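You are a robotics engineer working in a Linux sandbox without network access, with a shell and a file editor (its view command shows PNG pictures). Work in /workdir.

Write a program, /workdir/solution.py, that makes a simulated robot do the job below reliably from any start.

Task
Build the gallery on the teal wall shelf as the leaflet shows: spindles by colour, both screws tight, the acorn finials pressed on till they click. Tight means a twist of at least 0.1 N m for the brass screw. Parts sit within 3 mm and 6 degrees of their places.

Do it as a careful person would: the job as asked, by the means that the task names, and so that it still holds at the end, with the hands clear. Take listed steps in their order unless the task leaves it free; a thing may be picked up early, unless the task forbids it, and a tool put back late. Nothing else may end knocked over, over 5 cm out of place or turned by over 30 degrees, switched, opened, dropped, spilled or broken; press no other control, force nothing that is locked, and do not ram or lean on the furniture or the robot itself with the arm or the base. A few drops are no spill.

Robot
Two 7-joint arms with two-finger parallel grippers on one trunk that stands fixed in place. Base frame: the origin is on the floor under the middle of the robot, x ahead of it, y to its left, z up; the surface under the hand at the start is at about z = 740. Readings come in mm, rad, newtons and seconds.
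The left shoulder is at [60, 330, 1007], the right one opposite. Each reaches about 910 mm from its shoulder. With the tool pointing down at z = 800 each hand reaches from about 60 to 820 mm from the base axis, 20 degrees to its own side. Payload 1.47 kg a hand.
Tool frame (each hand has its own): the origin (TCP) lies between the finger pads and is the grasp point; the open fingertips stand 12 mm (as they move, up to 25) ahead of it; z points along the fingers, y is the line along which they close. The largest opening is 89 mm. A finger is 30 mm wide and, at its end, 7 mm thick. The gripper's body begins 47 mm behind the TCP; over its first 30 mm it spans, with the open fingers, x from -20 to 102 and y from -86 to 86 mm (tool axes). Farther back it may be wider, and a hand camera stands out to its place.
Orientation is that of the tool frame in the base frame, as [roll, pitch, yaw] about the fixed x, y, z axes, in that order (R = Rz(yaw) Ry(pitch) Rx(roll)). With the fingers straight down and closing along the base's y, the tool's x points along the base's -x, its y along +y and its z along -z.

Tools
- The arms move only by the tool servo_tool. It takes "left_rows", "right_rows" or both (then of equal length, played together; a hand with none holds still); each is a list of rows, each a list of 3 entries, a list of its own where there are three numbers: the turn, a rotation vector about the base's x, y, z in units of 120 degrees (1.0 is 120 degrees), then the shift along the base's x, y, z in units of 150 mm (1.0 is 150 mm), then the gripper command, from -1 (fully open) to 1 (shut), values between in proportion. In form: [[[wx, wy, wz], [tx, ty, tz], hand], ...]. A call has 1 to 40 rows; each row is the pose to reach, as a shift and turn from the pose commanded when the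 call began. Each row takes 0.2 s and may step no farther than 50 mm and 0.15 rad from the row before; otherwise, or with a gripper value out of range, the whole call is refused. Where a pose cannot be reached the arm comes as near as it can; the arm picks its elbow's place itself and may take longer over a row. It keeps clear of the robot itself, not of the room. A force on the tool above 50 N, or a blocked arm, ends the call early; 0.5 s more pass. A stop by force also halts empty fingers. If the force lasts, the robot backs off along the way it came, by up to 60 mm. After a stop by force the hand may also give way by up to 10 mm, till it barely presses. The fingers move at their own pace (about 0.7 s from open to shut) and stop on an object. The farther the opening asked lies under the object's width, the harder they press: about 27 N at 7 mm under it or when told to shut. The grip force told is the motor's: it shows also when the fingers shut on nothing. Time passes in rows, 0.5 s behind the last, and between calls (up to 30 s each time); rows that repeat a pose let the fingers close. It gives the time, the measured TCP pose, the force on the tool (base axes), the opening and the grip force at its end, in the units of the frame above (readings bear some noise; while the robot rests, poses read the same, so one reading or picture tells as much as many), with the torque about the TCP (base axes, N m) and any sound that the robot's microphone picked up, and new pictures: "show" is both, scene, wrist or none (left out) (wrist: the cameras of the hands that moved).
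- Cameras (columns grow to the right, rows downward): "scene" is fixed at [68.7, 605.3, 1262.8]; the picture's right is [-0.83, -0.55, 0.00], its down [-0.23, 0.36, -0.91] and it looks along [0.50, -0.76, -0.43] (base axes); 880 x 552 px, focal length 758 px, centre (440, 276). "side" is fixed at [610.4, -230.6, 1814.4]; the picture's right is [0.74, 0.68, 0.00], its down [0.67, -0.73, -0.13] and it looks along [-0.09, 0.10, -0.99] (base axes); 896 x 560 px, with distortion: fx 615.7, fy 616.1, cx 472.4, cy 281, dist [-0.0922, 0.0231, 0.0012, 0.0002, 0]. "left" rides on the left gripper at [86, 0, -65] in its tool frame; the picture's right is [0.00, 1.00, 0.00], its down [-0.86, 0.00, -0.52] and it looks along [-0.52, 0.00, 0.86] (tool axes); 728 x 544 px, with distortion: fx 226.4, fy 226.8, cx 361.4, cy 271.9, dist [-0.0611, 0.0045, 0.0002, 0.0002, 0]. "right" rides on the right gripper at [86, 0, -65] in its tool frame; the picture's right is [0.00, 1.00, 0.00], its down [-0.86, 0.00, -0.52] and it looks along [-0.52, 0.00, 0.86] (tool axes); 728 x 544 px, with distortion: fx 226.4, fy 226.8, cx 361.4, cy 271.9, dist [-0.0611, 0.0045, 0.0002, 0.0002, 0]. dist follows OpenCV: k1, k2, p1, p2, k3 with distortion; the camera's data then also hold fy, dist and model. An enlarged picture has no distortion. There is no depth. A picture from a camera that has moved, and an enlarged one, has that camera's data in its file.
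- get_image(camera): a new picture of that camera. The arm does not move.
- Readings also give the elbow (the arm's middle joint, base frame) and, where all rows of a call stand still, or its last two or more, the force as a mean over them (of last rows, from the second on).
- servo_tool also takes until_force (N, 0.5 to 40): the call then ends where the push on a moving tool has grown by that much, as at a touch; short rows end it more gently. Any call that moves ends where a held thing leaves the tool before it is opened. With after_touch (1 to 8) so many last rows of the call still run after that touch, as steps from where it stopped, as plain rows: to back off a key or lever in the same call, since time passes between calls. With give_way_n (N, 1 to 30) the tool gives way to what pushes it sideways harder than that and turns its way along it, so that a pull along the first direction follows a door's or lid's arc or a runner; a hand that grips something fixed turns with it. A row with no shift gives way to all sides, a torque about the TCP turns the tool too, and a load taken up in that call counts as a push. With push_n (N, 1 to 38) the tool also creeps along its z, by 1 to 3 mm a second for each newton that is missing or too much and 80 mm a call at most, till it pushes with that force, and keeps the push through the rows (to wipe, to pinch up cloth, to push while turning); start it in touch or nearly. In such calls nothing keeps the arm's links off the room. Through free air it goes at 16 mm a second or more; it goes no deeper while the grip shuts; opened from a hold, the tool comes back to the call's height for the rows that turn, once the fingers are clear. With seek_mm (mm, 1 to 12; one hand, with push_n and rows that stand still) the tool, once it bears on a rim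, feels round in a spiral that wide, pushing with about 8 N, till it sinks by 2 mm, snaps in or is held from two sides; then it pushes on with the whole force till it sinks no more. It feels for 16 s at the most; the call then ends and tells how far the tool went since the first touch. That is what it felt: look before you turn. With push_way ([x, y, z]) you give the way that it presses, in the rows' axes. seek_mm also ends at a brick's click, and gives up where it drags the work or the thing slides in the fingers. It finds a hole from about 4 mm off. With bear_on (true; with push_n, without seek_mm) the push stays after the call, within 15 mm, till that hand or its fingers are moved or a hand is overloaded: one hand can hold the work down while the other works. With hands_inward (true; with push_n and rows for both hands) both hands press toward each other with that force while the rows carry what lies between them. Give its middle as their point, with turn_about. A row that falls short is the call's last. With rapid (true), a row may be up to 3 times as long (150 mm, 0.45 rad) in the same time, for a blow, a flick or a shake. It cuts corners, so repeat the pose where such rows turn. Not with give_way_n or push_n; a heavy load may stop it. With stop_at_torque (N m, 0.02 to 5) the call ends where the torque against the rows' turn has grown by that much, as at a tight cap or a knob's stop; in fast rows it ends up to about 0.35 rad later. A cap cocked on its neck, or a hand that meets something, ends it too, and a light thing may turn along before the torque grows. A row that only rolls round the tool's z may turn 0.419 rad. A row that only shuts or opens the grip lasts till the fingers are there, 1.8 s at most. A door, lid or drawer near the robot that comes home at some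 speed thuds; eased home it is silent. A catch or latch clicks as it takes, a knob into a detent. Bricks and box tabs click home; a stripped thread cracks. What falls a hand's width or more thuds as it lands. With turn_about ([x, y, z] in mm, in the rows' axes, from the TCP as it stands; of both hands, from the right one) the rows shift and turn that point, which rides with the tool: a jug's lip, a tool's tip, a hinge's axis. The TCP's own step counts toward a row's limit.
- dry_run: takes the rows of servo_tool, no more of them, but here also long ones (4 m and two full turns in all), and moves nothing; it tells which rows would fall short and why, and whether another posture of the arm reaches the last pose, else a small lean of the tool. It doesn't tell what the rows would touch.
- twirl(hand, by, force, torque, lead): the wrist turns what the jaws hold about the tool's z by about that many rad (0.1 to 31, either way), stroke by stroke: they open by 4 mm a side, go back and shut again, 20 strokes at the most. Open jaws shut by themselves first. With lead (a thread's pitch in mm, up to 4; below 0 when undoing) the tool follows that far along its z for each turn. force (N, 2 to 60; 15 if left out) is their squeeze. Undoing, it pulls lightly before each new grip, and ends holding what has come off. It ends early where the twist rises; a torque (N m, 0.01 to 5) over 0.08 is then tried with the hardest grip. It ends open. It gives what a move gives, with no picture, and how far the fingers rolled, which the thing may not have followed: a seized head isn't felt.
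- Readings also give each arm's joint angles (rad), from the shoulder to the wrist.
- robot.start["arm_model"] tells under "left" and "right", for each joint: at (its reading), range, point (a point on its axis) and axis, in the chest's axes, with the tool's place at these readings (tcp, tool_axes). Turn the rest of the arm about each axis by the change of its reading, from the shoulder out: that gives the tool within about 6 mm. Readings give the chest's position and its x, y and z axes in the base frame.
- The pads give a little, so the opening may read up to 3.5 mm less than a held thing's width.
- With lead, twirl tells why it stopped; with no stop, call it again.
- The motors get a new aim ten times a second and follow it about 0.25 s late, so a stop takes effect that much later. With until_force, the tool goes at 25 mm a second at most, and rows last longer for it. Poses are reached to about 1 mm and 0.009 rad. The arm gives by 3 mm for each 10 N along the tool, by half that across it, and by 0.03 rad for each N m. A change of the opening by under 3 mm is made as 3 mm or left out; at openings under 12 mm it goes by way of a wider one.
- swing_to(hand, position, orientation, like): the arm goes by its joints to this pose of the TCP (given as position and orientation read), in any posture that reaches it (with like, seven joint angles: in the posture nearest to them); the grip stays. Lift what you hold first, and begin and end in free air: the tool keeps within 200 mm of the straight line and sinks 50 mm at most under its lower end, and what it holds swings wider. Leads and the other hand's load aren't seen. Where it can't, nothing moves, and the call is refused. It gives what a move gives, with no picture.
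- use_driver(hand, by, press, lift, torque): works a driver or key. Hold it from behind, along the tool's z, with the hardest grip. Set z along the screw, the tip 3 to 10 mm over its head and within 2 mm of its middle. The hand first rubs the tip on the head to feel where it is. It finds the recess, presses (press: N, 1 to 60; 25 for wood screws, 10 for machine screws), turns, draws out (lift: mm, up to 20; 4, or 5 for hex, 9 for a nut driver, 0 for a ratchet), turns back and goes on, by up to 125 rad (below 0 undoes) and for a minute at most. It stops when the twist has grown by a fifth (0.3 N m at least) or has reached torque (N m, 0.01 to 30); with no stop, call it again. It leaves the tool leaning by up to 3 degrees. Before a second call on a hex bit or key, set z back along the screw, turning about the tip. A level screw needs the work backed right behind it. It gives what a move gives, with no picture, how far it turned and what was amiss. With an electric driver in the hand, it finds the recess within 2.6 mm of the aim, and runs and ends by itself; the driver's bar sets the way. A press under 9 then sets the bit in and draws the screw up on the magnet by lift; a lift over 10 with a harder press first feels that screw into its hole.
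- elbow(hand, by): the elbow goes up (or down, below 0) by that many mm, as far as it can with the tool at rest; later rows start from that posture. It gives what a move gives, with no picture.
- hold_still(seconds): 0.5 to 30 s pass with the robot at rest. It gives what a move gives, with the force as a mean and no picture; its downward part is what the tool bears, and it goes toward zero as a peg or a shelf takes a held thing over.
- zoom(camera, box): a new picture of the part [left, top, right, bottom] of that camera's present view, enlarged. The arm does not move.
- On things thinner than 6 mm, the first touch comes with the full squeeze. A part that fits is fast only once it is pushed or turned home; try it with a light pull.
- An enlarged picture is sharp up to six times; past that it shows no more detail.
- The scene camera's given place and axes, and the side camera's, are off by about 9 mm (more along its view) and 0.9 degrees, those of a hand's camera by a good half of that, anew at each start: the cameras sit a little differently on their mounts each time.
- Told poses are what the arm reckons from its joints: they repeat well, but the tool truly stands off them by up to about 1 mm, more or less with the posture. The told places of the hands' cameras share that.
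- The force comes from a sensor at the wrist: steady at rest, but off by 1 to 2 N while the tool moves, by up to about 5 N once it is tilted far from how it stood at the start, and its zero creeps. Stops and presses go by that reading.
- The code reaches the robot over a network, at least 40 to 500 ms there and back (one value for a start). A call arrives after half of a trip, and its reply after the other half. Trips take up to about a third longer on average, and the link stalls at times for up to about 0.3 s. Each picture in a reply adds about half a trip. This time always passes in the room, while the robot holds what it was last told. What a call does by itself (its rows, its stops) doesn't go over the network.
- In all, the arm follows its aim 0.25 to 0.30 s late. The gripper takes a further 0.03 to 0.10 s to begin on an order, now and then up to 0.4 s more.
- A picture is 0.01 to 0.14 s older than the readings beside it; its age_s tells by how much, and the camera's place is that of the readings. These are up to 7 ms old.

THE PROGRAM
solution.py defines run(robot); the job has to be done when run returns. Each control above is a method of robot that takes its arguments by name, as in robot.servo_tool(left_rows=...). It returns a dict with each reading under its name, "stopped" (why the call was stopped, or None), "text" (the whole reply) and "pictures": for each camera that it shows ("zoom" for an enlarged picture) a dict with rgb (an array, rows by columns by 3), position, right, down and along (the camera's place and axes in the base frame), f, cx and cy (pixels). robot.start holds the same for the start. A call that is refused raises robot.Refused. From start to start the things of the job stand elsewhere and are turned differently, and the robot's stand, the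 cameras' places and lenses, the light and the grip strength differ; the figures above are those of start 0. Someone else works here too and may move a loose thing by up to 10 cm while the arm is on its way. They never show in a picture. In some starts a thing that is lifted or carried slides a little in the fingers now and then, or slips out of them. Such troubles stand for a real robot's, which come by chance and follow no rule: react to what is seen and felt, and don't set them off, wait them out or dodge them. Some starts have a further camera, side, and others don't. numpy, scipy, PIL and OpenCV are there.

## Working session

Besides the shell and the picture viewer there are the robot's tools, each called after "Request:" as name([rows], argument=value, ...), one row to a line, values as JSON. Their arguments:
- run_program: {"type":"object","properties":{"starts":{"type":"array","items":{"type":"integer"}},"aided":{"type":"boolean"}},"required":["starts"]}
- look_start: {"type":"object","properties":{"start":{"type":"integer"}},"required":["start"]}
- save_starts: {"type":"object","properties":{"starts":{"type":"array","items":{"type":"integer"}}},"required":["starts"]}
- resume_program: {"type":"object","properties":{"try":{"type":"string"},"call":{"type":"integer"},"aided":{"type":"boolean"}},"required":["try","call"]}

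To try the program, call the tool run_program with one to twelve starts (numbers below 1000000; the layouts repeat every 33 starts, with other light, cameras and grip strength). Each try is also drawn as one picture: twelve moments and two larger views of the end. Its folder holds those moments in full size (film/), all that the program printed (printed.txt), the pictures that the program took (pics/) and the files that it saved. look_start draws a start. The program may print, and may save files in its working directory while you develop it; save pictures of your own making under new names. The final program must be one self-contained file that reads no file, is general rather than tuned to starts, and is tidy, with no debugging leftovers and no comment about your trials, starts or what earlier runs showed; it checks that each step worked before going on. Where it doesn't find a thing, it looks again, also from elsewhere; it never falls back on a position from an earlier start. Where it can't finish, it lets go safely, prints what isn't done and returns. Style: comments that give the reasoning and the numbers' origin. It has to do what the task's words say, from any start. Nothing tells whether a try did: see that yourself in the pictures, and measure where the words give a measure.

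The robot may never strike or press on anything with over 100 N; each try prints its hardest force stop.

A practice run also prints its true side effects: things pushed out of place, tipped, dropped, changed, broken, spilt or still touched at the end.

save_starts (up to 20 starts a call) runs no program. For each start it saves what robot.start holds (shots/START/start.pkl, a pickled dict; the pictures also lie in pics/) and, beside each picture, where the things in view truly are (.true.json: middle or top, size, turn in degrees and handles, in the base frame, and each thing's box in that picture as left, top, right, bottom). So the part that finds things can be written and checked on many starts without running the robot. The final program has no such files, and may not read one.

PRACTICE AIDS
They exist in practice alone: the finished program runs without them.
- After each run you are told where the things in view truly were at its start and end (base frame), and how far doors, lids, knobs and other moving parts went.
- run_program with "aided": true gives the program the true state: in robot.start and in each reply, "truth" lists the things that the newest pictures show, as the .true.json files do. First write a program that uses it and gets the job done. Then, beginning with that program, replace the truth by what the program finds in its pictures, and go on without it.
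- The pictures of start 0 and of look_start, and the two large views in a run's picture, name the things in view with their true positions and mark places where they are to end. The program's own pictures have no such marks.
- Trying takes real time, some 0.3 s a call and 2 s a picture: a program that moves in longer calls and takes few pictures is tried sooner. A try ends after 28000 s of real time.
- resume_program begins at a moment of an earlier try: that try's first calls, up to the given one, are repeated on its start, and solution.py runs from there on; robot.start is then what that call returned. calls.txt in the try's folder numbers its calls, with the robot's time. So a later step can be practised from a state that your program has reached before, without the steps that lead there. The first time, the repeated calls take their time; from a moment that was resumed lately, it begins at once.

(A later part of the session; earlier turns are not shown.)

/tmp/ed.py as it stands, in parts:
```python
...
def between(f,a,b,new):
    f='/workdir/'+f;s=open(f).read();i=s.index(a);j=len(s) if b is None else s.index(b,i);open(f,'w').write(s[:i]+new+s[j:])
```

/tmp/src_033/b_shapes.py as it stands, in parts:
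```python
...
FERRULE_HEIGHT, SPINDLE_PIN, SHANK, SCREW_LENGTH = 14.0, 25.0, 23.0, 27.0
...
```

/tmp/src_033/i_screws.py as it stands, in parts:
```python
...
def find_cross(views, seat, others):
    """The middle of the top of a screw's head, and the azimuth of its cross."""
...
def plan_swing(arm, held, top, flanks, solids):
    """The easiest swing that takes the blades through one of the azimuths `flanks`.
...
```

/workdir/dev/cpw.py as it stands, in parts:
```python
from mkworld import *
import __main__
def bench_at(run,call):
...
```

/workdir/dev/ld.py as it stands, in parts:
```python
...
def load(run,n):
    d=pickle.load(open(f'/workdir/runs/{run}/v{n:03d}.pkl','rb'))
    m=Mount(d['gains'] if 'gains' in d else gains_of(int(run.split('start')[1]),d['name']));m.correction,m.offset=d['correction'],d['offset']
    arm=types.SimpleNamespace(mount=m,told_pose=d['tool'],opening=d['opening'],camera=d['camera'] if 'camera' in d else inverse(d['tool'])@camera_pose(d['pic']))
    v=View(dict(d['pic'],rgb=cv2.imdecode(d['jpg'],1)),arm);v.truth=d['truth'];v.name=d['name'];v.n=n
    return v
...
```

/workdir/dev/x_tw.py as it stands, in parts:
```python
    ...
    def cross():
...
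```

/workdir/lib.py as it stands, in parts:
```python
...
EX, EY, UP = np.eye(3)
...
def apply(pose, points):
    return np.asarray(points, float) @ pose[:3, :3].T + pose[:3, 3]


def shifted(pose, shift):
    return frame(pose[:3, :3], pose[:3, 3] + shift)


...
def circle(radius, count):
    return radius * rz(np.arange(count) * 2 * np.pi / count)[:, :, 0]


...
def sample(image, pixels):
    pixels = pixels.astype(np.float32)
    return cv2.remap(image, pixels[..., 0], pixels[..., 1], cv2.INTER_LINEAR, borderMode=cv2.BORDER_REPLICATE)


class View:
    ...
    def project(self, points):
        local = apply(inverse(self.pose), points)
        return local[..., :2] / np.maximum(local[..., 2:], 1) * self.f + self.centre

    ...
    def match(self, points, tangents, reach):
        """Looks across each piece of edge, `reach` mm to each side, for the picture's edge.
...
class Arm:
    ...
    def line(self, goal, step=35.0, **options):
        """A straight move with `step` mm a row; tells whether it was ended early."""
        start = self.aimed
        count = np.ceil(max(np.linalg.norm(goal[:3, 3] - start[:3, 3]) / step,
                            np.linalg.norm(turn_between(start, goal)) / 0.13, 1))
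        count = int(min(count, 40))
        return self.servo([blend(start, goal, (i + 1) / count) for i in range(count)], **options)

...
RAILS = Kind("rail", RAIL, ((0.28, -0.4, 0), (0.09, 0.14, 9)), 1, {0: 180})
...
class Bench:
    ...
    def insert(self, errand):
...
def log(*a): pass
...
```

View /workdir/runs/033_start203/film.png

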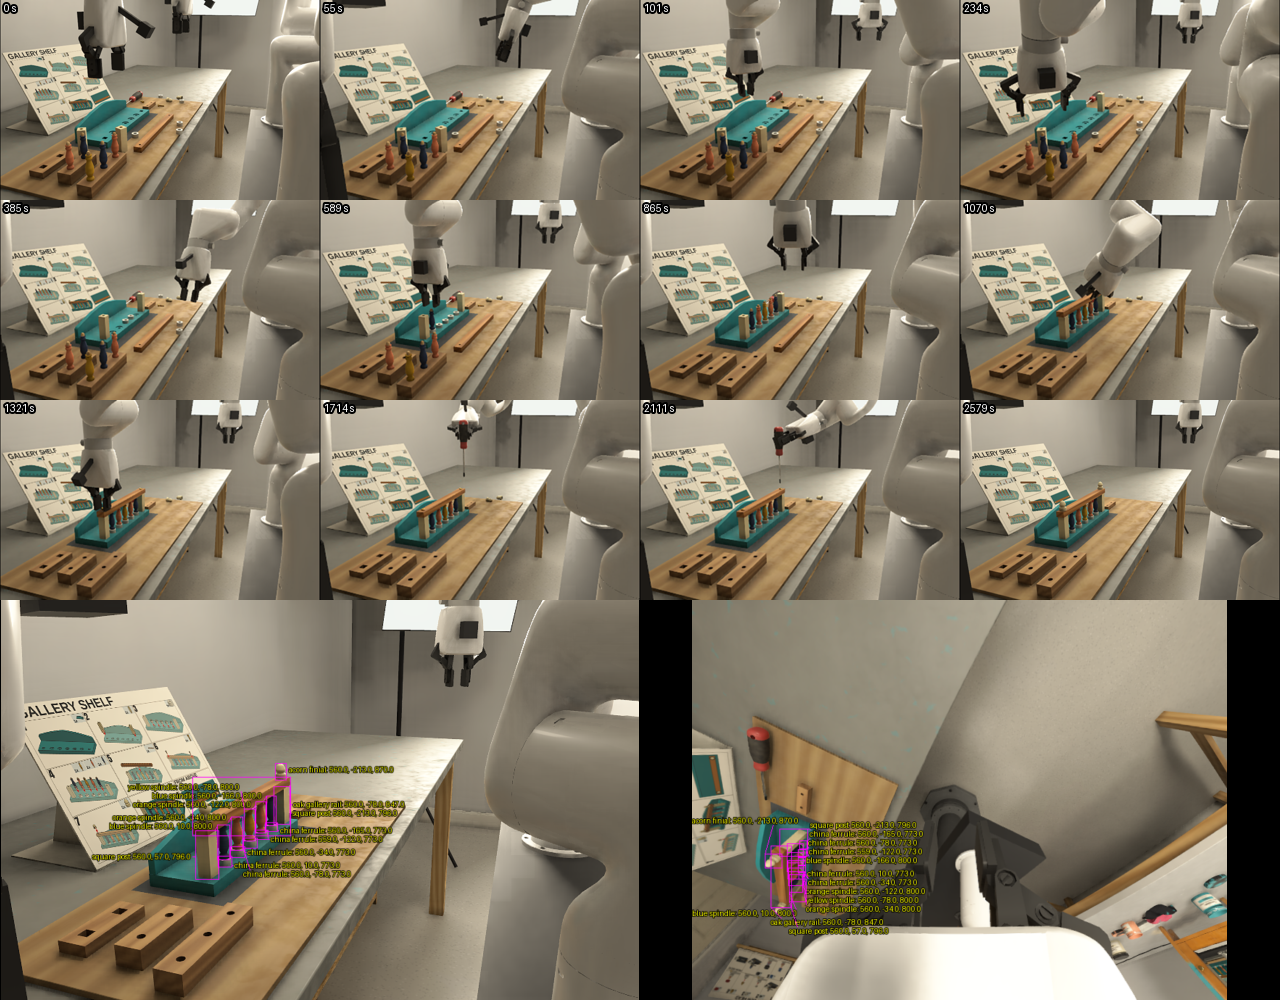

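```bash
cd /workdir; cat dev/t_cr.py | head -30; cat > dev/t_sw.py <<'EOF'
import re,sys,glob
for f in sorted(glob.glob('/workdir/runs/'+sys.argv[1]+'/log.txt')):
    print('==',f.split('/')[-2]); cr=[];sw=None;drv=None
    for l in open(f,errors='ignore'):
        m=re.match(r'\[ *(\d+) +[\d.]+\] (.*)',l)
        if not m: continue
        c,t=int(m[1]),m[2]
        if t.startswith('CROSS'): cr.append(round(float(t.split()[1])))
        elif t.startswith('swing '): sw=t.split()[2:4]
        elif t.startswith('head '): hd=t
        elif t.startswith('driver '): drv=t
        elif t.startswith('picked'): pk=t
        elif t.startswith('inspect screwdriver'): print('   take',c)
        elif t.startswith('tip at'): tip=t[7:].strip()
        elif t.startswith('TWIST'):
            print('  ',c,'cross',cr,'swing',sw,'tip',tip,'T %.2f'%float(t.split()[1]), drv[7:45].strip());cr=[]
EOF
python3 dev/t_sw.py '033_*'
```

```text
import re,glob,sys
for run in sorted(glob.glob('/workdir/runs/030_start*')+glob.glob('/workdir/runs/029_start*')):
    L=open(run+'/log.txt').read().split('\n')
    out=[]
    for i,l in enumerate(L):
        if '] head' in l: sh=float(l.split('head')[1].split()[0])
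        if '] CROSS' in l: out.append('%.0f(%.2f)'%(float(l.split('CROSS')[1].split()[0]),sh))
        if '] swing ' in l and 'CROSS' in L[i-1]: ang=float(l.split('] swing')[1].split()[1]); out.append('>%d'%ang)
        if 'tip at' in l: out.append('y%+.0f'%((float(re.search(r'yaw (-?\d+)',L[i-1]).group(1))-ang+180)%360-180))
        if '] TWIST' in l: out.append('tw %.2f |'%(float(l.split('TWIST')[1].split()[0])))
    print(run[-11:],' '.join(out)[:260])
== 033_start200
   take 707
   take 727
   761 cross [-18, -19] swing ['75', '40'] tip [ 0.08 -0.04 -1.58] T 0.25 1.70 0.69 [-139.96   -0.25   80.89] [0
   791 cross [-6, -6] swing ['87', '40'] tip [ 0.13  0.18 -1.69] T 0.28 1.52 0.66 [-140.6    -0.25   79.54] [0
   take 806
== 033_start201
   take 690
   727 cross [-34, -39] swing ['-31', '40'] tip [-0.16 -0.27 -1.74] T 0.23 1.70 0.72 [-149.53   -1.     51.34] [0
   757 cross [9, 16] swing ['12', '40'] tip [ 0.88 -0.04 -2.54] T 0.25 1.88 0.81 [-149.4    -0.75   51.83] [0
   take 774
== 033_start202
   take 656
   691 cross [-6, 3] swing ['87', '40'] tip [ 0.14 -0.44 -1.62] T 0.08 1.73 0.64 [-143.63   -3.25   71.14] [0
   721 cross [2, 2] swing ['95', '40'] tip [-0.36  0.26 -2.94] T 0.31 1.05 0.78 [-143.82   -3.25   70.68] [
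   753 cross [-15, -13] swing ['78', '40'] tip [ 0.48  0.33 -2.06] T 0.41 1.86 0.76 [-144.     -2.     70.21] [0
   786 cross [-7, -7] swing ['86', '40'] tip [ 0.34  0.76 -2.37] T 0.24 1.38 0.69 [-144.28   -1.5    69.52] [-
   take 799
== 033_start203
   take 712
   745 cross [2, -14] swing ['95', '40'] tip [-0.05 -0.04 -2.81] T 0.04 1.29 0.57 [-142.9     0.25   74.84] [-
   773 cross [-7, -7] swing ['86', '40'] tip [ 0.03  0.23 -2.92] T 0.02 1.63 0.68 [-143.1     0.25   74.38] [0
   803 cross [-1, -6] swing ['92', '40'] tip [ 0.73 -0.29 -2.97] T -0.06 1.44 0.71 [-143.48    0.25   73.46] [0
   833 cross [-7, -12] swing ['86', '40'] tip [ 0.12  0.34 -3.  ] T 0.06 1.75 0.61 [-143.58    0.     73.23] [0
   861 cross [-3, -9] swing ['90', '40'] tip [ 0.13  0.02 -5.5 ] T -0.02 1.18 0.82 [-140.25    0.5    81.32] [0
   891 cross [-1, -16] swing ['92', '40'] tip [-0.07 -0.26 -1.89] T -0.02 1.29 0.75 [-137.51    0.27   78.95] [0
   919 cross [-6, -12] swing ['87', '40'] tip [ 0.06 -0.54 -1.74] T 0.01 1.38 0.69 [-137.73    0.27   78.5 ] [0
   947 cross [-5, -9] swing ['88', '40'] tip [ 0.12 -0.22 -2.  ] T 0.02 1.28 0.59 [-137.94   -0.23   78.05] [
   975 cross [-3, -23] swing ['90', '40'] tip [-0.02 -0.29 -2.33] T -0.02 1.25 0.58 [-138.15    0.27   77.59] [0
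   1005 cross [-5, -12] swing ['88', '40'] tip [ 0.66  0.37 -1.63] T 0.05 1.51 0.67 [-138.47    0.27   76.91] [0
   take 1019
   1052 cross [-2, -3] swing ['91', '40'] tip [-0.    0.02 -1.42] T -0.01 1.35 0.65 [-142.96    0.25   71.15] [0
   1082 cross [-20, -4] swing ['73', '40'] tip [ 0.53 -0.09 -1.34] T 0.14 1.90 0.72 [-143.33    0.     70.23] [-
   1111 cross [-3, -20] swing ['90', '40'] tip [ 0.04 -0.22 -1.65] T -0.02 1.55 0.67 [-143.89    0.     68.83] [0
   1139 cross [1, -4] swing ['94', '40'] tip [ 0.6  -0.06 -1.44] T -0.03 1.55 0.54 [-144.42   -0.25   67.43] [0
   1170 cross [-1, -43] swing ['-28', '40'] tip [ 0.39 -0.05 -1.66] T 0.26 1.89 0.74 [-144.69   -0.25   66.73] [0
   1205 cross [-7, -7] swing ['-4', '40'] tip [ 0.73  0.03 -2.63] T 0.22 1.95 0.70 [-144.94   -0.25   66.02] [0
   take 1221
== 033_start204
   take 694
   728 cross [-15, -11] swing ['78', '40'] tip [-0.44  0.12 -1.82] T 0.14 1.75 0.72 [-143.07   -2.5    73.56] [0
   756 cross [-5, -15] swing ['88', '40'] tip [ 0.12 -0.05 -1.97] T -0.02 1.50 0.55 [-143.26   -2.     73.1 ] [0
   788 cross [-20, -22] swing ['73', '40'] tip [-0.43  0.55 -2.25] T 0.25 1.79 0.78 [-143.54   -1.75   72.4 ] [0
   822 cross [-6, -8] swing ['87', '40'] tip [-0.03  0.78 -2.72] T 0.20 1.39 0.76 [-143.82   -1.25   71.71] [0
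   take 839
== 033_start205
   take 654
   687 cross [-26, -7] swing ['67', '40'] tip [ 0.28  0.14 -1.59] T 0.18 1.91 0.73 [-149.98   -0.25   56.04] [0
   715 cross [-12, -13] swing ['81', '40'] tip [ 0.05 -0.01 -1.9 ] T -0.02 1.90 0.72 [-150.12   -0.25   55.56] [0
   743 cross [-12, -19] swing ['81', '40'] tip [-0.21  0.21 -2.25] T -0.03 1.84 0.75 [-150.18   -0.25   55.32] [0
   771 cross [-7, -10] swing ['86', '40'] tip [ 0.22  0.2  -2.37] T -0.01 1.80 0.81 [-150.24   -0.     55.08] [0
   806 cross [-11, -29] swing ['52', '40'] tip [ 0.64  0.25 -2.4 ] T 0.26 1.72 0.99 [-150.43   -0.     54.35] [0
   842 cross [3, 11] swing ['66', '40'] tip [ 0.05  0.34 -4.36] T -0.01 1.53 0.74 [-148.5    -0.5    61.86] [-
   879 cross [-8, 16] swing ['55', '40'] tip [-0.1   0.86 -4.36] T 0.12 1.60 0.98 [-148.42   -0.     62.1 ] [
   921 cross [2, 1] swing ['65', '40'] tip [ 0.7   0.28 -4.77] T -0.04 1.72 0.74 [-148.35    0.25   62.33] [0
   960 cross [-6, 12] swing ['57', '40'] tip [-0.05 -0.3  -1.92] T -0.04 1.65 0.91 [-145.95    0.23   60.74] [0
   991 cross [20, 3] swing ['83', '40'] tip [-0.08  0.56 -1.68] T 0.00 1.79 0.73 [-146.02    0.23   60.5 ] [0
   1033 cross [4, 17] swing ['37', '40'] tip [-0.3   0.74 -4.37] T 0.35 1.66 0.62 [-142.97   -0.77   70.29] [
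   take 1048
== 033_start206
   take 717
   750 cross [-16, -32] swing ['-13', '40'] tip [ 0.21  0.16 -2.79] T -0.01 1.90 0.80 [-148.85    0.     54.7 ] [-
   783 cross [-35, -35] swing ['-32', '40'] tip [ 0.34 -0.4  -2.86] T 0.21 1.75 0.76 [-148.99    0.     54.22] [0
   816 cross [-8, -5] swing ['85', '40'] tip [ 0.44  0.33 -3.02] T 0.33 1.60 0.78 [-148.86    0.25   54.7 ] [-
   take 832
== 033_start207
   take 682
   718 cross [-26, -28] swing ['-23', '40'] tip [ 0.35  0.29 -2.07] T 0.23 1.88 0.75 [-148.99   -0.25   52.35] [0
   752 cross [-8, -21] swing ['85', '40'] tip [-0.07  0.06 -2.45] T -0.07 1.57 0.69 [-148.93    0.     52.6 ] [0
   785 cross [-15, -20] swing ['78', '40'] tip [-0.06  0.45 -2.29] T 0.13 1.49 0.79 [-149.06    0.     52.11] [-
   819 cross [-9, -20] swing ['84', '40'] tip [ 0.25  0.28 -2.68] T -0.04 1.56 0.69 [-149.13    0.     51.87] [0
   855 cross [1, -17] swing ['94', '40'] tip [-0.06  0.08 -2.69] T -0.05 1.87 0.79 [-149.39   -0.5    50.91] [-
   891 cross [-10, -23] swing ['83', '40'] tip [ 0.86  0.34 -1.95] T 0.23 1.64 0.74 [-149.83   -0.5    49.21] [0
   take 904
== 033_start208
   take 650
   682 cross [7, 13] swing ['100', '40'] tip [-0.4  -0.27 -1.75] T -0.00 1.09 0.60 [-145.19   -0.     74.82] [
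   712 cross [5, 10] swing ['98', '40'] tip [-0.1   0.22 -2.41] T 0.34 1.19 0.59 [-145.75    0.25   73.43] [0
   742 cross [-12, -12] swing ['81', '40'] tip [-0.01  0.2  -1.92] T 0.22 1.64 0.76 [-146.12    0.25   72.5 ] [0
   take 755
== 033_start209
   take 773
   806 cross [-30, -36] swing ['63', '40'] tip [-0.04  0.13 -1.96] T 0.24 1.78 0.70 [-143.54   -2.     71.66] [0
   837 cross [12, 5] swing ['105', '40'] tip [-0.04 -0.15 -1.99] T 0.05 1.63 0.71 [-144.01   -1.75   70.5 ] [0
   867 cross [12, 16] swing ['105', '40'] tip [-0.36  0.15 -2.07] T 0.05 1.67 0.75 [-144.2    -1.75   70.04] [-
   895 cross [19, -25] swing ['112', '40'] tip [-0.18 -0.26 -2.4 ] T 0.04 1.75 0.66 [-144.56   -1.75   69.11] [
   923 cross [11, 1] swing ['104', '40'] tip [ 0.1   0.39 -2.5 ] T 0.00 1.59 0.67 [-144.83   -1.5    68.41] [0
   956 cross [6, 24] swing ['69', '40'] tip [-0.09 -0.2  -3.13] T 0.06 1.35 0.83 [-141.93   -1.     76.13] [-
   991 cross [15, 6] swing ['78', '40'] tip [ 0.45 -0.02 -3.33] T -0.05 1.48 0.82 [-142.33   -0.25   75.21] [0
   1024 cross [1, 29] swing ['34', '40'] tip [ 0.17  0.19 -3.92] T 0.32 1.81 0.88 [-142.33   -0.75   75.21] [
   take 1041
== 033_start210
   take 261
   take 721
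   762 cross [36, 39] swing ['39', '40'] tip [ 0.97 -0.23 -1.56] T 0.24 1.75 0.94 [-144.2    -1.25   82.89] [-
   800 cross [-6, -3] swing ['87', '40'] tip [ 0.19  0.02 -0.96] T 0.16 1.68 0.76 [-144.49   -2.75   82.2 ] [
   take 815
== 033_start211
   take 771
   804 cross [-9, -39] swing ['84', '40'] tip [-0.08  0.4  -2.62] T 0.03 1.78 0.70 [-141.64    0.75   53.23] [0
   835 cross [-39, 43] swing ['-36', '40'] tip [ 0.16 -0.25 -1.75] T 0.24 1.70 0.74 [-141.64    1.     53.23] [0
   868 cross [-11, -10] swing ['-8', '40'] tip [-0.25  0.02 -1.98] T 0.34 1.93 0.70 [-141.57    0.75   53.47] [-
   take 883
```

```bash
cd /workdir; cat dev/ld.py; cat > dev/t_hd.py <<'EOF'
# collects the views of every cross reading: run, call, view numbers, reading
import re,glob,pickle
out=[]
for f in sorted(glob.glob('/workdir/runs/033_*/log.txt')+glob.glob('/workdir/runs/030_*/log.txt')+glob.glob('/workdir/runs/029_*/log.txt')):
    run=f.split('/')[-2];views=[];cp=None;att=0;recs=[]
    for l in open(f,errors='ignore'):
        m=re.match(r'\[ *(\d+) +[\d.]+\] (.*)',l)
        if not m: continue
        c,t=int(m[1]),m[2]
        if t.startswith('view '): views.append(int(t.split()[1]))
        elif t.startswith('CHECKPOINT'): cp=int(t.split()[1])
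        elif t.startswith('head '): hd=[float(x) for x in re.findall(r'-?\d+\.\d*(?:e-?\d+)?',t)]
        elif t.startswith('swing '): sw=[float(x) for x in t.split()[2:4]]
        elif t.startswith('CROSS'): recs.append(dict(run=run,call=c,cp=cp,views=views[-2:],cross=float(t.split()[1]),head=hd))
        elif t.startswith('TWIST'):
            for r in recs: r['swing']=sw;r['twist']=float(t.split()[1])
            out+=recs;recs=[]
pickle.dump(out,open('/tmp/cross.pkl','wb'));print(len(out))
EOF
python3 dev/t_hd.py; cat > dev/t_hd2.py <<'EOF'
from cpw import *
from ld import *
import pickle,sys
recs=pickle.load(open('/tmp/cross.pkl','rb'))
def prep(r):
    w,arms,steps=bench_at(r['run'],r['cp'])
    vs=[load(r['run'],n) for n in r['views']]
    seat=min(steps[4],key=lambda s: np.linalg.norm(vs[0].project(s.rim)-np.array(vs[0].lab.shape[1::-1])/2))
    top=apply(shifted(seat.pose,np.array(r['head'][1:4])),SCREW_LENGTH*UP)
    return vs,top,steps[4].index(seat)
if __name__=='__main__':
    data=[]
    g=np.stack(np.meshgrid(np.arange(-8,8,0.125),np.arange(-8,8,0.125),[0]),-1)[:,:,0]
    for r in recs:
        try: vs,top,i=prep(r)
        except Exception as e: print(r['run'],r['call'],e);continue
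        r['seat']=i;r['top']=top;r['eyes']=[v.eye for v in vs]
        r['lab']=[sample(v.lab,v.project((top+g).reshape(-1,3)).reshape(128,128,2)).astype(np.float32) for v in vs]
        data.append(r)
    pickle.dump(data,open('/tmp/cross2.pkl','wb'))
EOF
cd dev; time python3 t_hd2.py; grep -n "self.lab\b" ../src/*.py | head -3; grep -n "^SCREW = " -B3 -A8 ../src/b_shapes.py
```

```text
import pickle,glob,types,cv2,numpy as np
import lib
from lib import *
np.set_printoptions(precision=2,suppress=True,linewidth=200)
@functools.lru_cache(None)
def gains_of(i,name): return white_balance(pickle.load(open(f'/workdir/shots/{i}/start.pkl','rb'))['pictures'][name]['rgb'])
def load(run,n):
    d=pickle.load(open(f'/workdir/runs/{run}/v{n:03d}.pkl','rb'))
    m=Mount(d['gains'] if 'gains' in d else gains_of(int(run.split('start')[1]),d['name']));m.correction,m.offset=d['correction'],d['offset']
    arm=types.SimpleNamespace(mount=m,told_pose=d['tool'],opening=d['opening'],camera=d['camera'] if 'camera' in d else inverse(d['tool'])@camera_pose(d['pic']))
    v=View(dict(d['pic'],rgb=cv2.imdecode(d['jpg'],1)),arm);v.truth=d['truth'];v.name=d['name'];v.n=n
    return v
def draw(v,items,im=None):
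    im=v.rgb.copy() if im is None else im
    for it in items:
        shape,pose=it[:2];col=it[2] if len(it)>2 else (255,0,0)
        P,T,_=v.outline(shape,pose)
        for a,b in zip(v.project(P-T*.3),v.project(P+T*.3)): cv2.line(im,tuple((a*16).astype(int).tolist()),tuple((b*16).astype(int).tolist()),col,1,cv2.LINE_AA,4)
    return im
def shelf_of(run): return pickle.load(open(f'/workdir/runs/{run}/shelf.pkl','rb'))
SV=[7,8,9,10,17,18,19,20]
def mosaic(views,shelf,z,xr=(-260,300),yr=(-540,540),step=0.6):
    X,Y=np.meshgrid(np.arange(xr[1],xr[0],-step),np.arange(yr[1],yr[0],-step),indexing='ij')
    G=apply(shelf,np.stack([X,Y,0*X+z],-1));best=np.full(X.shape,1e9);out=np.zeros(X.shape+(3,),np.uint8)
    for v in views:
        d=np.linalg.norm((G-v.eye)[...,:2],axis=-1);px=v.project(G);d[~v.shows(G)|(px[...,1]>470)]+=1e9
        m=d<best;out[m]=sample(v.rgb,px)[m];best=np.minimum(best,d)
    return out
def gridded(im,xr,yr,step,every=50):
    im=im.copy()
    for x in range(-1000,1000,every):
        r=int((xr[1]-x)/step)
        if 0<=r<im.shape[0]: im[r,::3]=(255,0,255);cv2.putText(im,str(x),(2,r-2),0,.4,(255,0,255))
        c=int((yr[1]-x)/step)
        if 0<=c<im.shape[1]: im[::3,c]=(255,0,255);cv2.putText(im,str(x),(c+2,12),0,.4,(255,0,255))
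    return im
254
../src/c_vision.py:57:        self.lab = cv2.GaussianBlur(to_lab(self.rgb), (0, 0), 0.8)
../src/c_vision.py:123:        colours = sum(sample(self.lab, line + k * along[:, None]) for k in (-2, -1, 0, 1, 2)) / 5
232-    *(rim_edges((0, y, RAIL_HEIGHT), 3.3, count=20) for y in (-POST_Y, POST_Y)))
233-# The rail's sides fit a picture wherever it is slid along them; only its ends and holes tell.
234-TELLTALES = {RAIL: [Shape(RAIL.solids, RAIL.edges[np.abs(RAIL.edges[:, 1]) > POST_Y - 5])]}
235:SCREW = Shape(
236-    drum(3, (0, SHANK)) + drum(5.5, (SHANK, SCREW_LENGTH)), rim_edges((0, 0, SCREW_LENGTH), 2.85),
237-    profile=[(1.9, 0), (2.95, 1.6), (2.95, SHANK), (5.4, SHANK + 0.01), (5.4, 26), (4.55, SCREW_LENGTH)],
238-    crease=35 * DEG)
239-FINIAL = Shape(
240-    drum(11, (0, 9)) + drum(9.8, (9, 25)) + drum(5, (25, 29)), rim_edges((0, 0, 0), 6.6, -UP),
241-    profile=[(10.6, 0), (10.6, 8.7), (6.7, 11), (9.1, 15), (9.6, 17), (9.1, 19), (6.5, 24.8), (4.2, 27.2), (0.8, 29)])
242-
243-DRIVER = Shape(
real	0m20.304s
user	0m17.535s
sys	0m2.100s
```

```bash
cd /workdir; cat > dev/t_hd3.py <<'EOF'
import pickle,sys,cv2,numpy as np
D=pickle.load(open('/tmp/cross2.pkl','rb'))
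def tile(r,k,ang=None):
    L=r['lab'][k][...,0]; im=np.clip((L-np.percentile(L,1))/(np.percentile(L,99.5)-np.percentile(L,1))*255,0,255).astype(np.uint8)
    im=cv2.cvtColor(im,cv2.COLOR_GRAY2BGR)
    a=np.radians(r['cross'] if ang is None else ang)
    for q in range(4):
        d=np.array([np.cos(a+q*np.pi/2),np.sin(a+q*np.pi/2)])
        cv2.line(im,tuple((64+d*48).astype(int).tolist()),tuple((64+d*62).astype(int).tolist()),(0,0,255),1,cv2.LINE_AA)
    cv2.circle(im,(64,64),1,(0,255,0),-1)
    if k==0: cv2.putText(im,'%s %d'%(r['run'][9:],r['call']),(1,10),0,.35,(0,255,255))
    else: cv2.putText(im,'%.0f T%.2f'%(r['cross'],r['twist']),(1,10),0,.35,(0,255,255))
    return im
def sheet(recs,cols=6,angs=None):
    T=[np.hstack([tile(r,0,angs and angs[i]),tile(r,1,angs and angs[i])]) for i,r in enumerate(recs)]
    T+=[0*T[0]]*(-len(T)%cols)
    cv2.imwrite('/workdir/pics/m.png',np.vstack([np.hstack(T[i:i+cols]) for i in range(0,len(T),cols)]))
if __name__=='__main__':
    R=[r for r in D if r['run']=='033_start203'][:8]+[r for r in D if r['run']=='033_start203'][-8:]+[r for r in D if r['run']=='033_start207'][:8]+[r for r in D if r['run']=='033_start209'][:12]+[r for r in D if r['run']=='033_start205'][:6]
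    sheet(R)
EOF
cd dev; python3 t_hd3.py
```

```text
(no output)
```

View /workdir/pics/m.png

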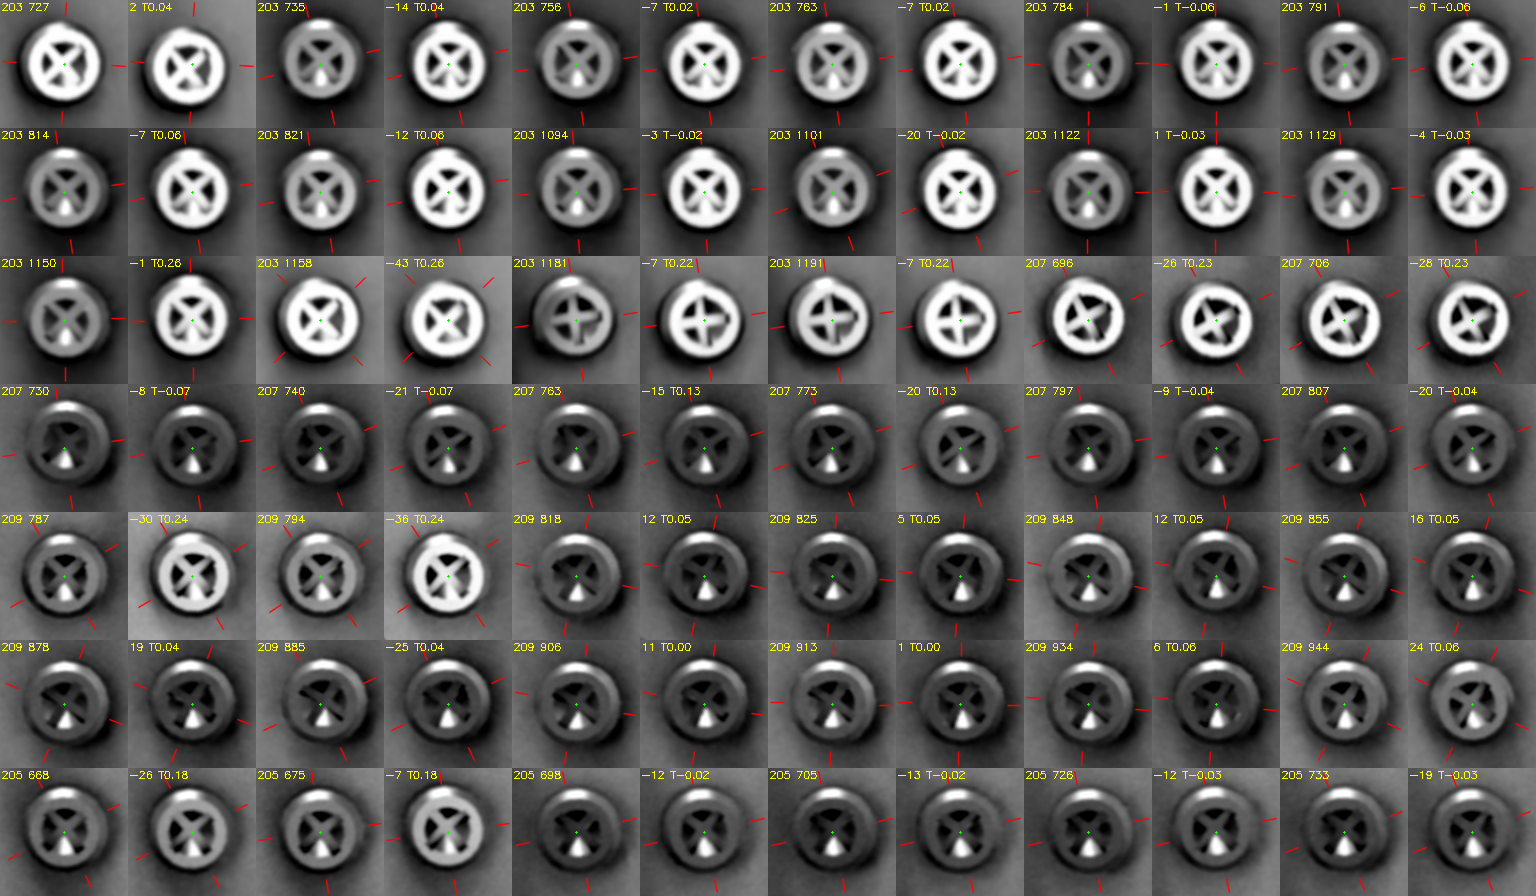

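```bash
cd /workdir; cat > dev/t_hd4.py <<'EOF'
from t_hd3 import *
x=np.arange(-8,8,0.125);X,Y=np.meshgrid(x,x);R=np.hypot(X,Y);A=np.arctan2(Y,X)
def ring(r,r0=1.2,r1=2.4,cap=None):
    z=0
    for lab in r['lab']:
        L=lab[...,0];face=np.median(L[(R>3.7)&(R<4.3)])
        m=(R>r0)&(R<r1);d=np.abs(L[m]-face);d=np.minimum(d,np.median(d)*cap) if cap else d
        z+=-(d/d.mean()*np.exp(4j*A[m])).mean()
    return z/2
def dark(r,r0=1.2,r1=2.4):
    z=0
    for lab in r['lab']:
        L=lab[...,0];face=np.median(L[(R>3.7)&(R<4.3)])
        m=(R>r0)&(R<r1);d=np.maximum(face-L[m],0)
        z+=-(d/d.mean()*np.exp(4j*A[m])).mean()
    return z/2
def grad(r,r1=2.2,p=2):
    z=0
    for lab in r['lab']:
        L=lab[...,0];face=np.median(L[(R>3.7)&(R<4.3)])
        gy,gx=np.gradient(np.minimum(L,face));g=(gx+1j*gy)[R<r1];w=np.abs(g)**p
        z+=(w*np.exp(4j*np.angle(g))).sum()/w.sum()
    return z/2
E=dict(old=lambda r:np.exp(4j*np.radians(r['cross'])),ring=ring,ringcap=lambda r:ring(r,cap=1.2),ring2=lambda r:ring(r,1.6,2.6,1.2),dark=dark,dark2=lambda r:dark(r,1.6,2.6),grad=grad,grad1=lambda r:grad(r,p=1),grad3=lambda r:grad(r,1.8),grad4=lambda r:grad(r,2.6))
if __name__=='__main__':
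    pairs=[(a,b) for a,b in zip(D,D[1:]) if a['run']==b['run'] and a['swing']==b['swing'] and a['twist']==b['twist']]
    print(len(pairs))
    for k,f in E.items():
        d=np.array([np.degrees(np.angle(f(a)/f(b)))/4 for a,b in pairs])
        ref=np.array([np.degrees(np.angle(f(r)/ring(r,cap=1.2)))/4 for r in D])
        print(k,'pair diff pct50/90/97',np.percentile(np.abs(d),[50,90,97]).round(1),'vs ringcap',np.percentile(np.abs(ref),[50,90,97]).round(1),'strength',np.percentile([abs(f(r)) for r in D],[3,50]).round(2))
    Rr=[r for r in D if r['run']=='033_start203'][:4]+[r for r in D if r['run']=='033_start207'][:8]+[r for r in D if r['run']=='033_start209'][:12:2]+[r for r in D if r['run']=='033_start205'][::2]+D[::12]
    sheet(Rr[:48],angs=[np.degrees(np.angle(E[sys.argv[1]](r)))/4 for r in Rr])
EOF
cd dev; python3 t_hd4.py ringcap
```

```text
128
old pair diff pct50/90/97 [ 4.1 19.1 30.5] vs ringcap [17.2 38.8 42.8] strength [1. 1.]
ring pair diff pct50/90/97 [ 0.9  4.8 13.4] vs ringcap [ 1.4  4.6 18.3] strength [0.09 0.27]
ringcap pair diff pct50/90/97 [ 1.5 10.3 31.2] vs ringcap [0. 0. 0.] strength [0.04 0.15]
ring2 pair diff pct50/90/97 [ 1.7 17.4 35.1] vs ringcap [0.7 2.2 6.2] strength [0.03 0.14]
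dark pair diff pct50/90/97 [ 1.7  7.4 20.5] vs ringcap [ 1.9  9.  23.6] strength [0.05 0.19]
dark2 pair diff pct50/90/97 [ 1.9 10.1 26.7] vs ringcap [ 2.4 12.5 26.6] strength [0.03 0.16]
grad pair diff pct50/90/97 [1.1 3.7 5.3] vs ringcap [ 2.2  7.4 28.7] strength [0.29 0.47]
grad1 pair diff pct50/90/97 [1.4 4.4 5.6] vs ringcap [ 2.3  8.2 28.7] strength [0.2  0.35]
grad3 pair diff pct50/90/97 [1.4 3.8 6.3] vs ringcap [ 2.2  7.8 28.9] strength [0.23 0.4 ]
grad4 pair diff pct50/90/97 [1.3 4.  6.5] vs ringcap [ 2.2  7.9 28.2] strength [0.22 0.4 ]
```

View /workdir/pics/m.png

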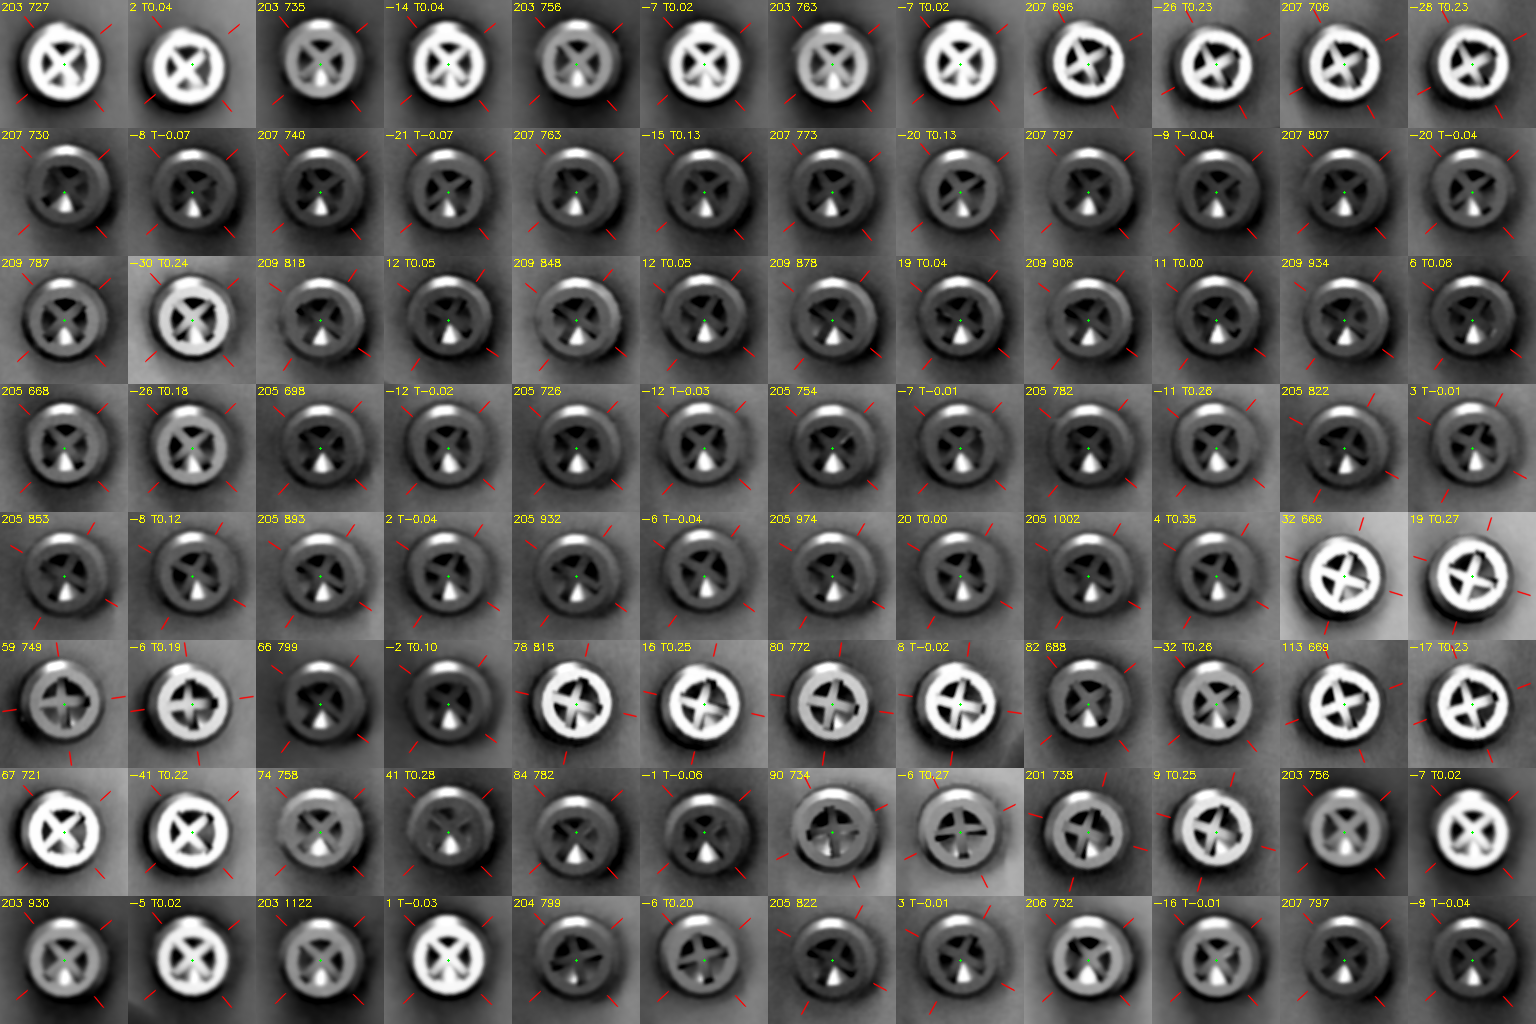

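```bash
cd /workdir/dev; cat > t_hd5.py <<'EOF'
from t_hd4 import *
pairs=[(a,b) for a,b in zip(D,D[1:]) if a['run']==b['run'] and a['swing']==b['swing'] and a['twist']==b['twist']]
rows=[]
for a,b in pairs:
    c=np.degrees(np.angle(grad(a)+grad(b)))/4
    rows.append(((b['swing'][0]-(c-15)+30)%90-30,b['swing'][1],b['twist'],b['run'][:3]+'_'+b['run'][9:],b['call']))
rows.sort()
print(' '.join('%.0f%s:%.2f'%(r[0],'' if r[1]==40 else '/%d'%r[1],r[2]) for r in rows))
print([ (round(r[0]),r[3],r[4]) for r in rows if 8<r[0]<26 and r[2]<.15])
EOF
python3 t_hd5.py; python3 t_hd4.py grad >/dev/null
```

```text
-30:-0.01 -29:-0.02 -29:0.04 -28:-0.06 -25:-0.03 -23:0.03 -21:0.00 -20:0.02 -20:-0.00 -18:-0.00 -13:0.06 -8:0.08 -7:-0.06 -5:-0.00 -5:0.00 -4:-0.04 -3:0.05 -3:0.05 -2:0.00 0:0.34 0:0.03 1:0.30 1:-0.07 1:0.31 2/22:0.19 3/22:0.19 4:0.29 4/22:0.19 4/30:0.08 4:0.33 5:0.29 5:0.04 7:0.25 8/30:0.19 10:0.33 10:0.29 11:0.30 11:-0.02 13:-0.02 13:0.19 13:0.30 13:0.28 15:0.23 15:0.28 16:0.34 16:0.29 17:0.24 17:0.32 17:0.27 17:0.25 17:0.24 17:0.32 17:0.25 17:0.27 17:0.22 17:0.23 17:0.22 18:0.24 18:0.31 18:0.21 19:0.15 19:0.21 19:0.31 19:0.23 19:0.27 19:0.16 19:0.28 19:0.24 19:0.28 20:0.21 20:0.24 20:0.23 20:0.05 20:0.05 20:0.27 20:0.27 21:0.30 22:0.23 22:0.41 22:0.22 24:0.26 27:0.24 27:0.35 28:0.26 29:0.20 30:0.26 30:0.25 31:0.26 31:0.19 31:0.20 31:0.24 33:0.25 33:-0.01 34:0.14 35:0.03 36/30:0.16 36:0.18 39:0.13 39:-0.01 39:0.14 41:0.05 41:0.10 42:0.23 43:-0.01 43:-0.04 44:0.12 47:0.16 47:-0.04 48:-0.07 50:-0.02 51:0.06 52:-0.04 53:0.06 53:0.02 54:0.05 54:-0.01 54:0.01 55:0.02 55:-0.02 56:-0.02 57:-0.01 58:-0.02 58:-0.05 58:-0.03 58:-0.06 59:-0.02 59:0.03 60:-0.05
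[(11, '029_80', 754), (13, '029_80', 779), (20, '029_80', 695), (20, '029_80', 726)]
```

View /workdir/pics/m.png

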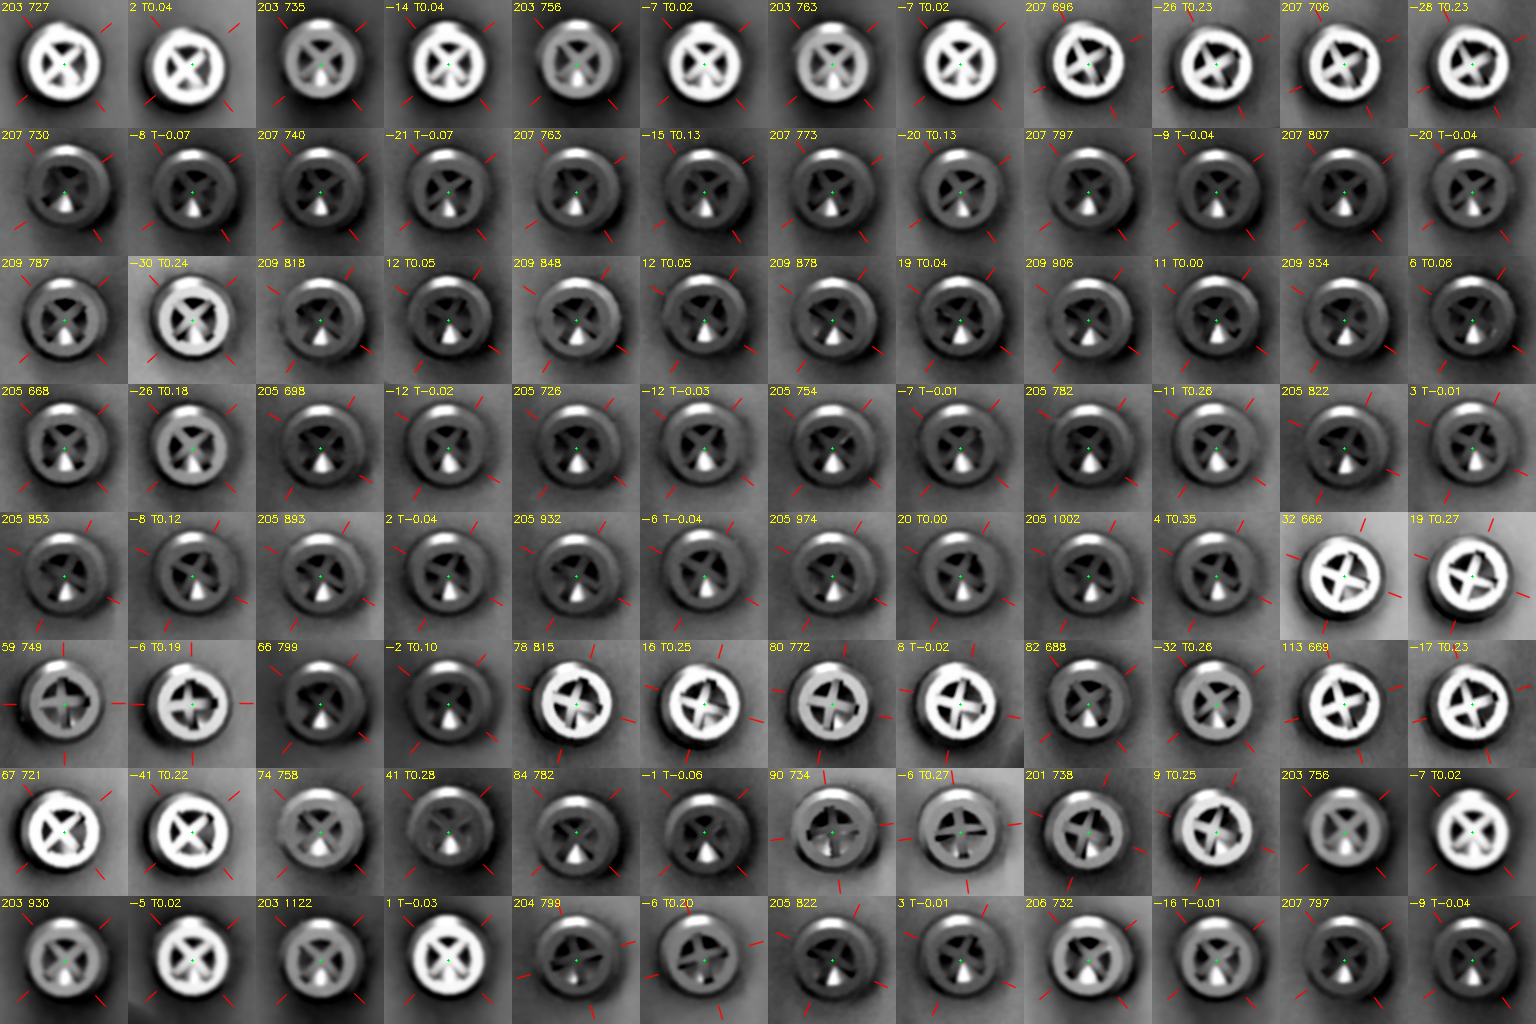

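```bash
cd /workdir; cat > /tmp/e5.py <<'EOF'
import sys
sys.path.insert(0,'dev')
from ed import *
between('src/i_screws.py', "    top = apply(pose, SCREW_LENGTH * UP)\n", "def plan_swing(", '''    top = apply(pose, SCREW_LENGTH * UP)
    # The slots' floors are as bright as the head's flat top, so anything brighter is a glint. Within 2.2 mm of the
    # middle all edges run along the cross, and four times their angle is the same for each of its arms.
    steps, total = np.arange(-2.25, 2.3, 0.125), 0
    grid = steps[None, :, None] * EX + steps[:, None, None] * EY
    for view in views:
        face = np.median(sample(view.lab, view.project(top + circle(4, 48))[None])[..., 0])
        by_y, by_x = np.gradient(np.minimum(sample(view.lab, view.project(top + grid))[..., 0], face))
        slopes = (by_x + 1j * by_y)[np.linalg.norm(grid, axis=-1) < 2.2]
        total += np.average(np.exp(4j * np.angle(slopes)), weights=np.abs(slopes) ** 2 + 1e-9)
    return top, np.angle(total) / 4


''')
EOF
python3 /tmp/e5.py; python3 build.py dev/hooks.py dev/main.py; cd dev; cat > t_hd6.py <<'EOF'
from t_hd2 import *
import t_hd4
out=[]
for r in t_hd4.D[::5]:
    w,arms,steps=bench_at(r['run'],r['cp']);vs=[load(r['run'],n) for n in r['views']]
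    rail=next(t for t in w.things if t.kind is RAILS)
    top,c=find_cross(vs,steps[4][r['seat']],rail.solids)
    out.append(np.degrees(np.angle(np.exp(4j*c)/t_hd4.grad(r)))/4)
print(np.round(out,1))
EOF
time python3 t_hd6.py; cd ..; for r in runs/033_*; do echo "== $r"; grep -a TROUBLE $r/log.txt | cut -c1-120; done
```

```text
[-0.1 -0.1  0.  -0.   0.   0.  -0.1  0.1  0.  -0.  -0.   0.1 -0.1 -0.2  0.3  0.1  0.   0.   0.1 -0.1 -0.  -0.   0.  -0.   0.   0.1  0.1 -0.   0.1 -0.   0.1  0.1 -0.  -0.   0.   0.   0.1 -0.1 -0.1
  0.   0.   0.   0.  -0.  -0.1  0.1  0.1  0.1 -0.  -0.  -0. ]
== runs/033_start200
[166  404.4] TROUBLE the ferrule is not under the fingers 
[199  517.5] TROUBLE the ferrule is not where it was 
[719 1676.8] TROUBLE a part has slipped out of the right hand 
[832 1934.3] TROUBLE the place of a finial is not seen 
== runs/033_start201
== runs/033_start202
[432  835.8] TROUBLE the rail is not seen in the fingers 
[436  847.6] TROUBLE the rail is not where it was 
== runs/033_start203
[435  858.6] TROUBLE a part has slipped out of the right hand 
[1014 2055.7] TROUBLE the screwdriver does not get a screw tight 
== runs/033_start204
[211  400.3] TROUBLE the ferrule is not under the fingers 
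[246  452.1] TROUBLE the ferrule is not where it was 
== runs/033_start205
== runs/033_start206
== runs/033_start207
[137  280.1] TROUBLE the ferrule is not under the fingers 
== runs/033_start208
[422  745.6] TROUBLE the rail is not where it was 
== runs/033_start209
[228  386.9] TROUBLE the ferrule does not go in 
== runs/033_start210
[303  662.5] TROUBLE the fingers met something at the ferrule 
[514 1008.7] TROUBLE the rail is not under the fingers 
[518 1020.7] TROUBLE the rail is not where it was 
== runs/033_start211
[333  703.5] TROUBLE the ferrule does not go in 
[605 1248.5] TROUBLE the fingers did not get the screw 
real	0m42.639s
user	0m41.532s
sys	0m0.599s
```

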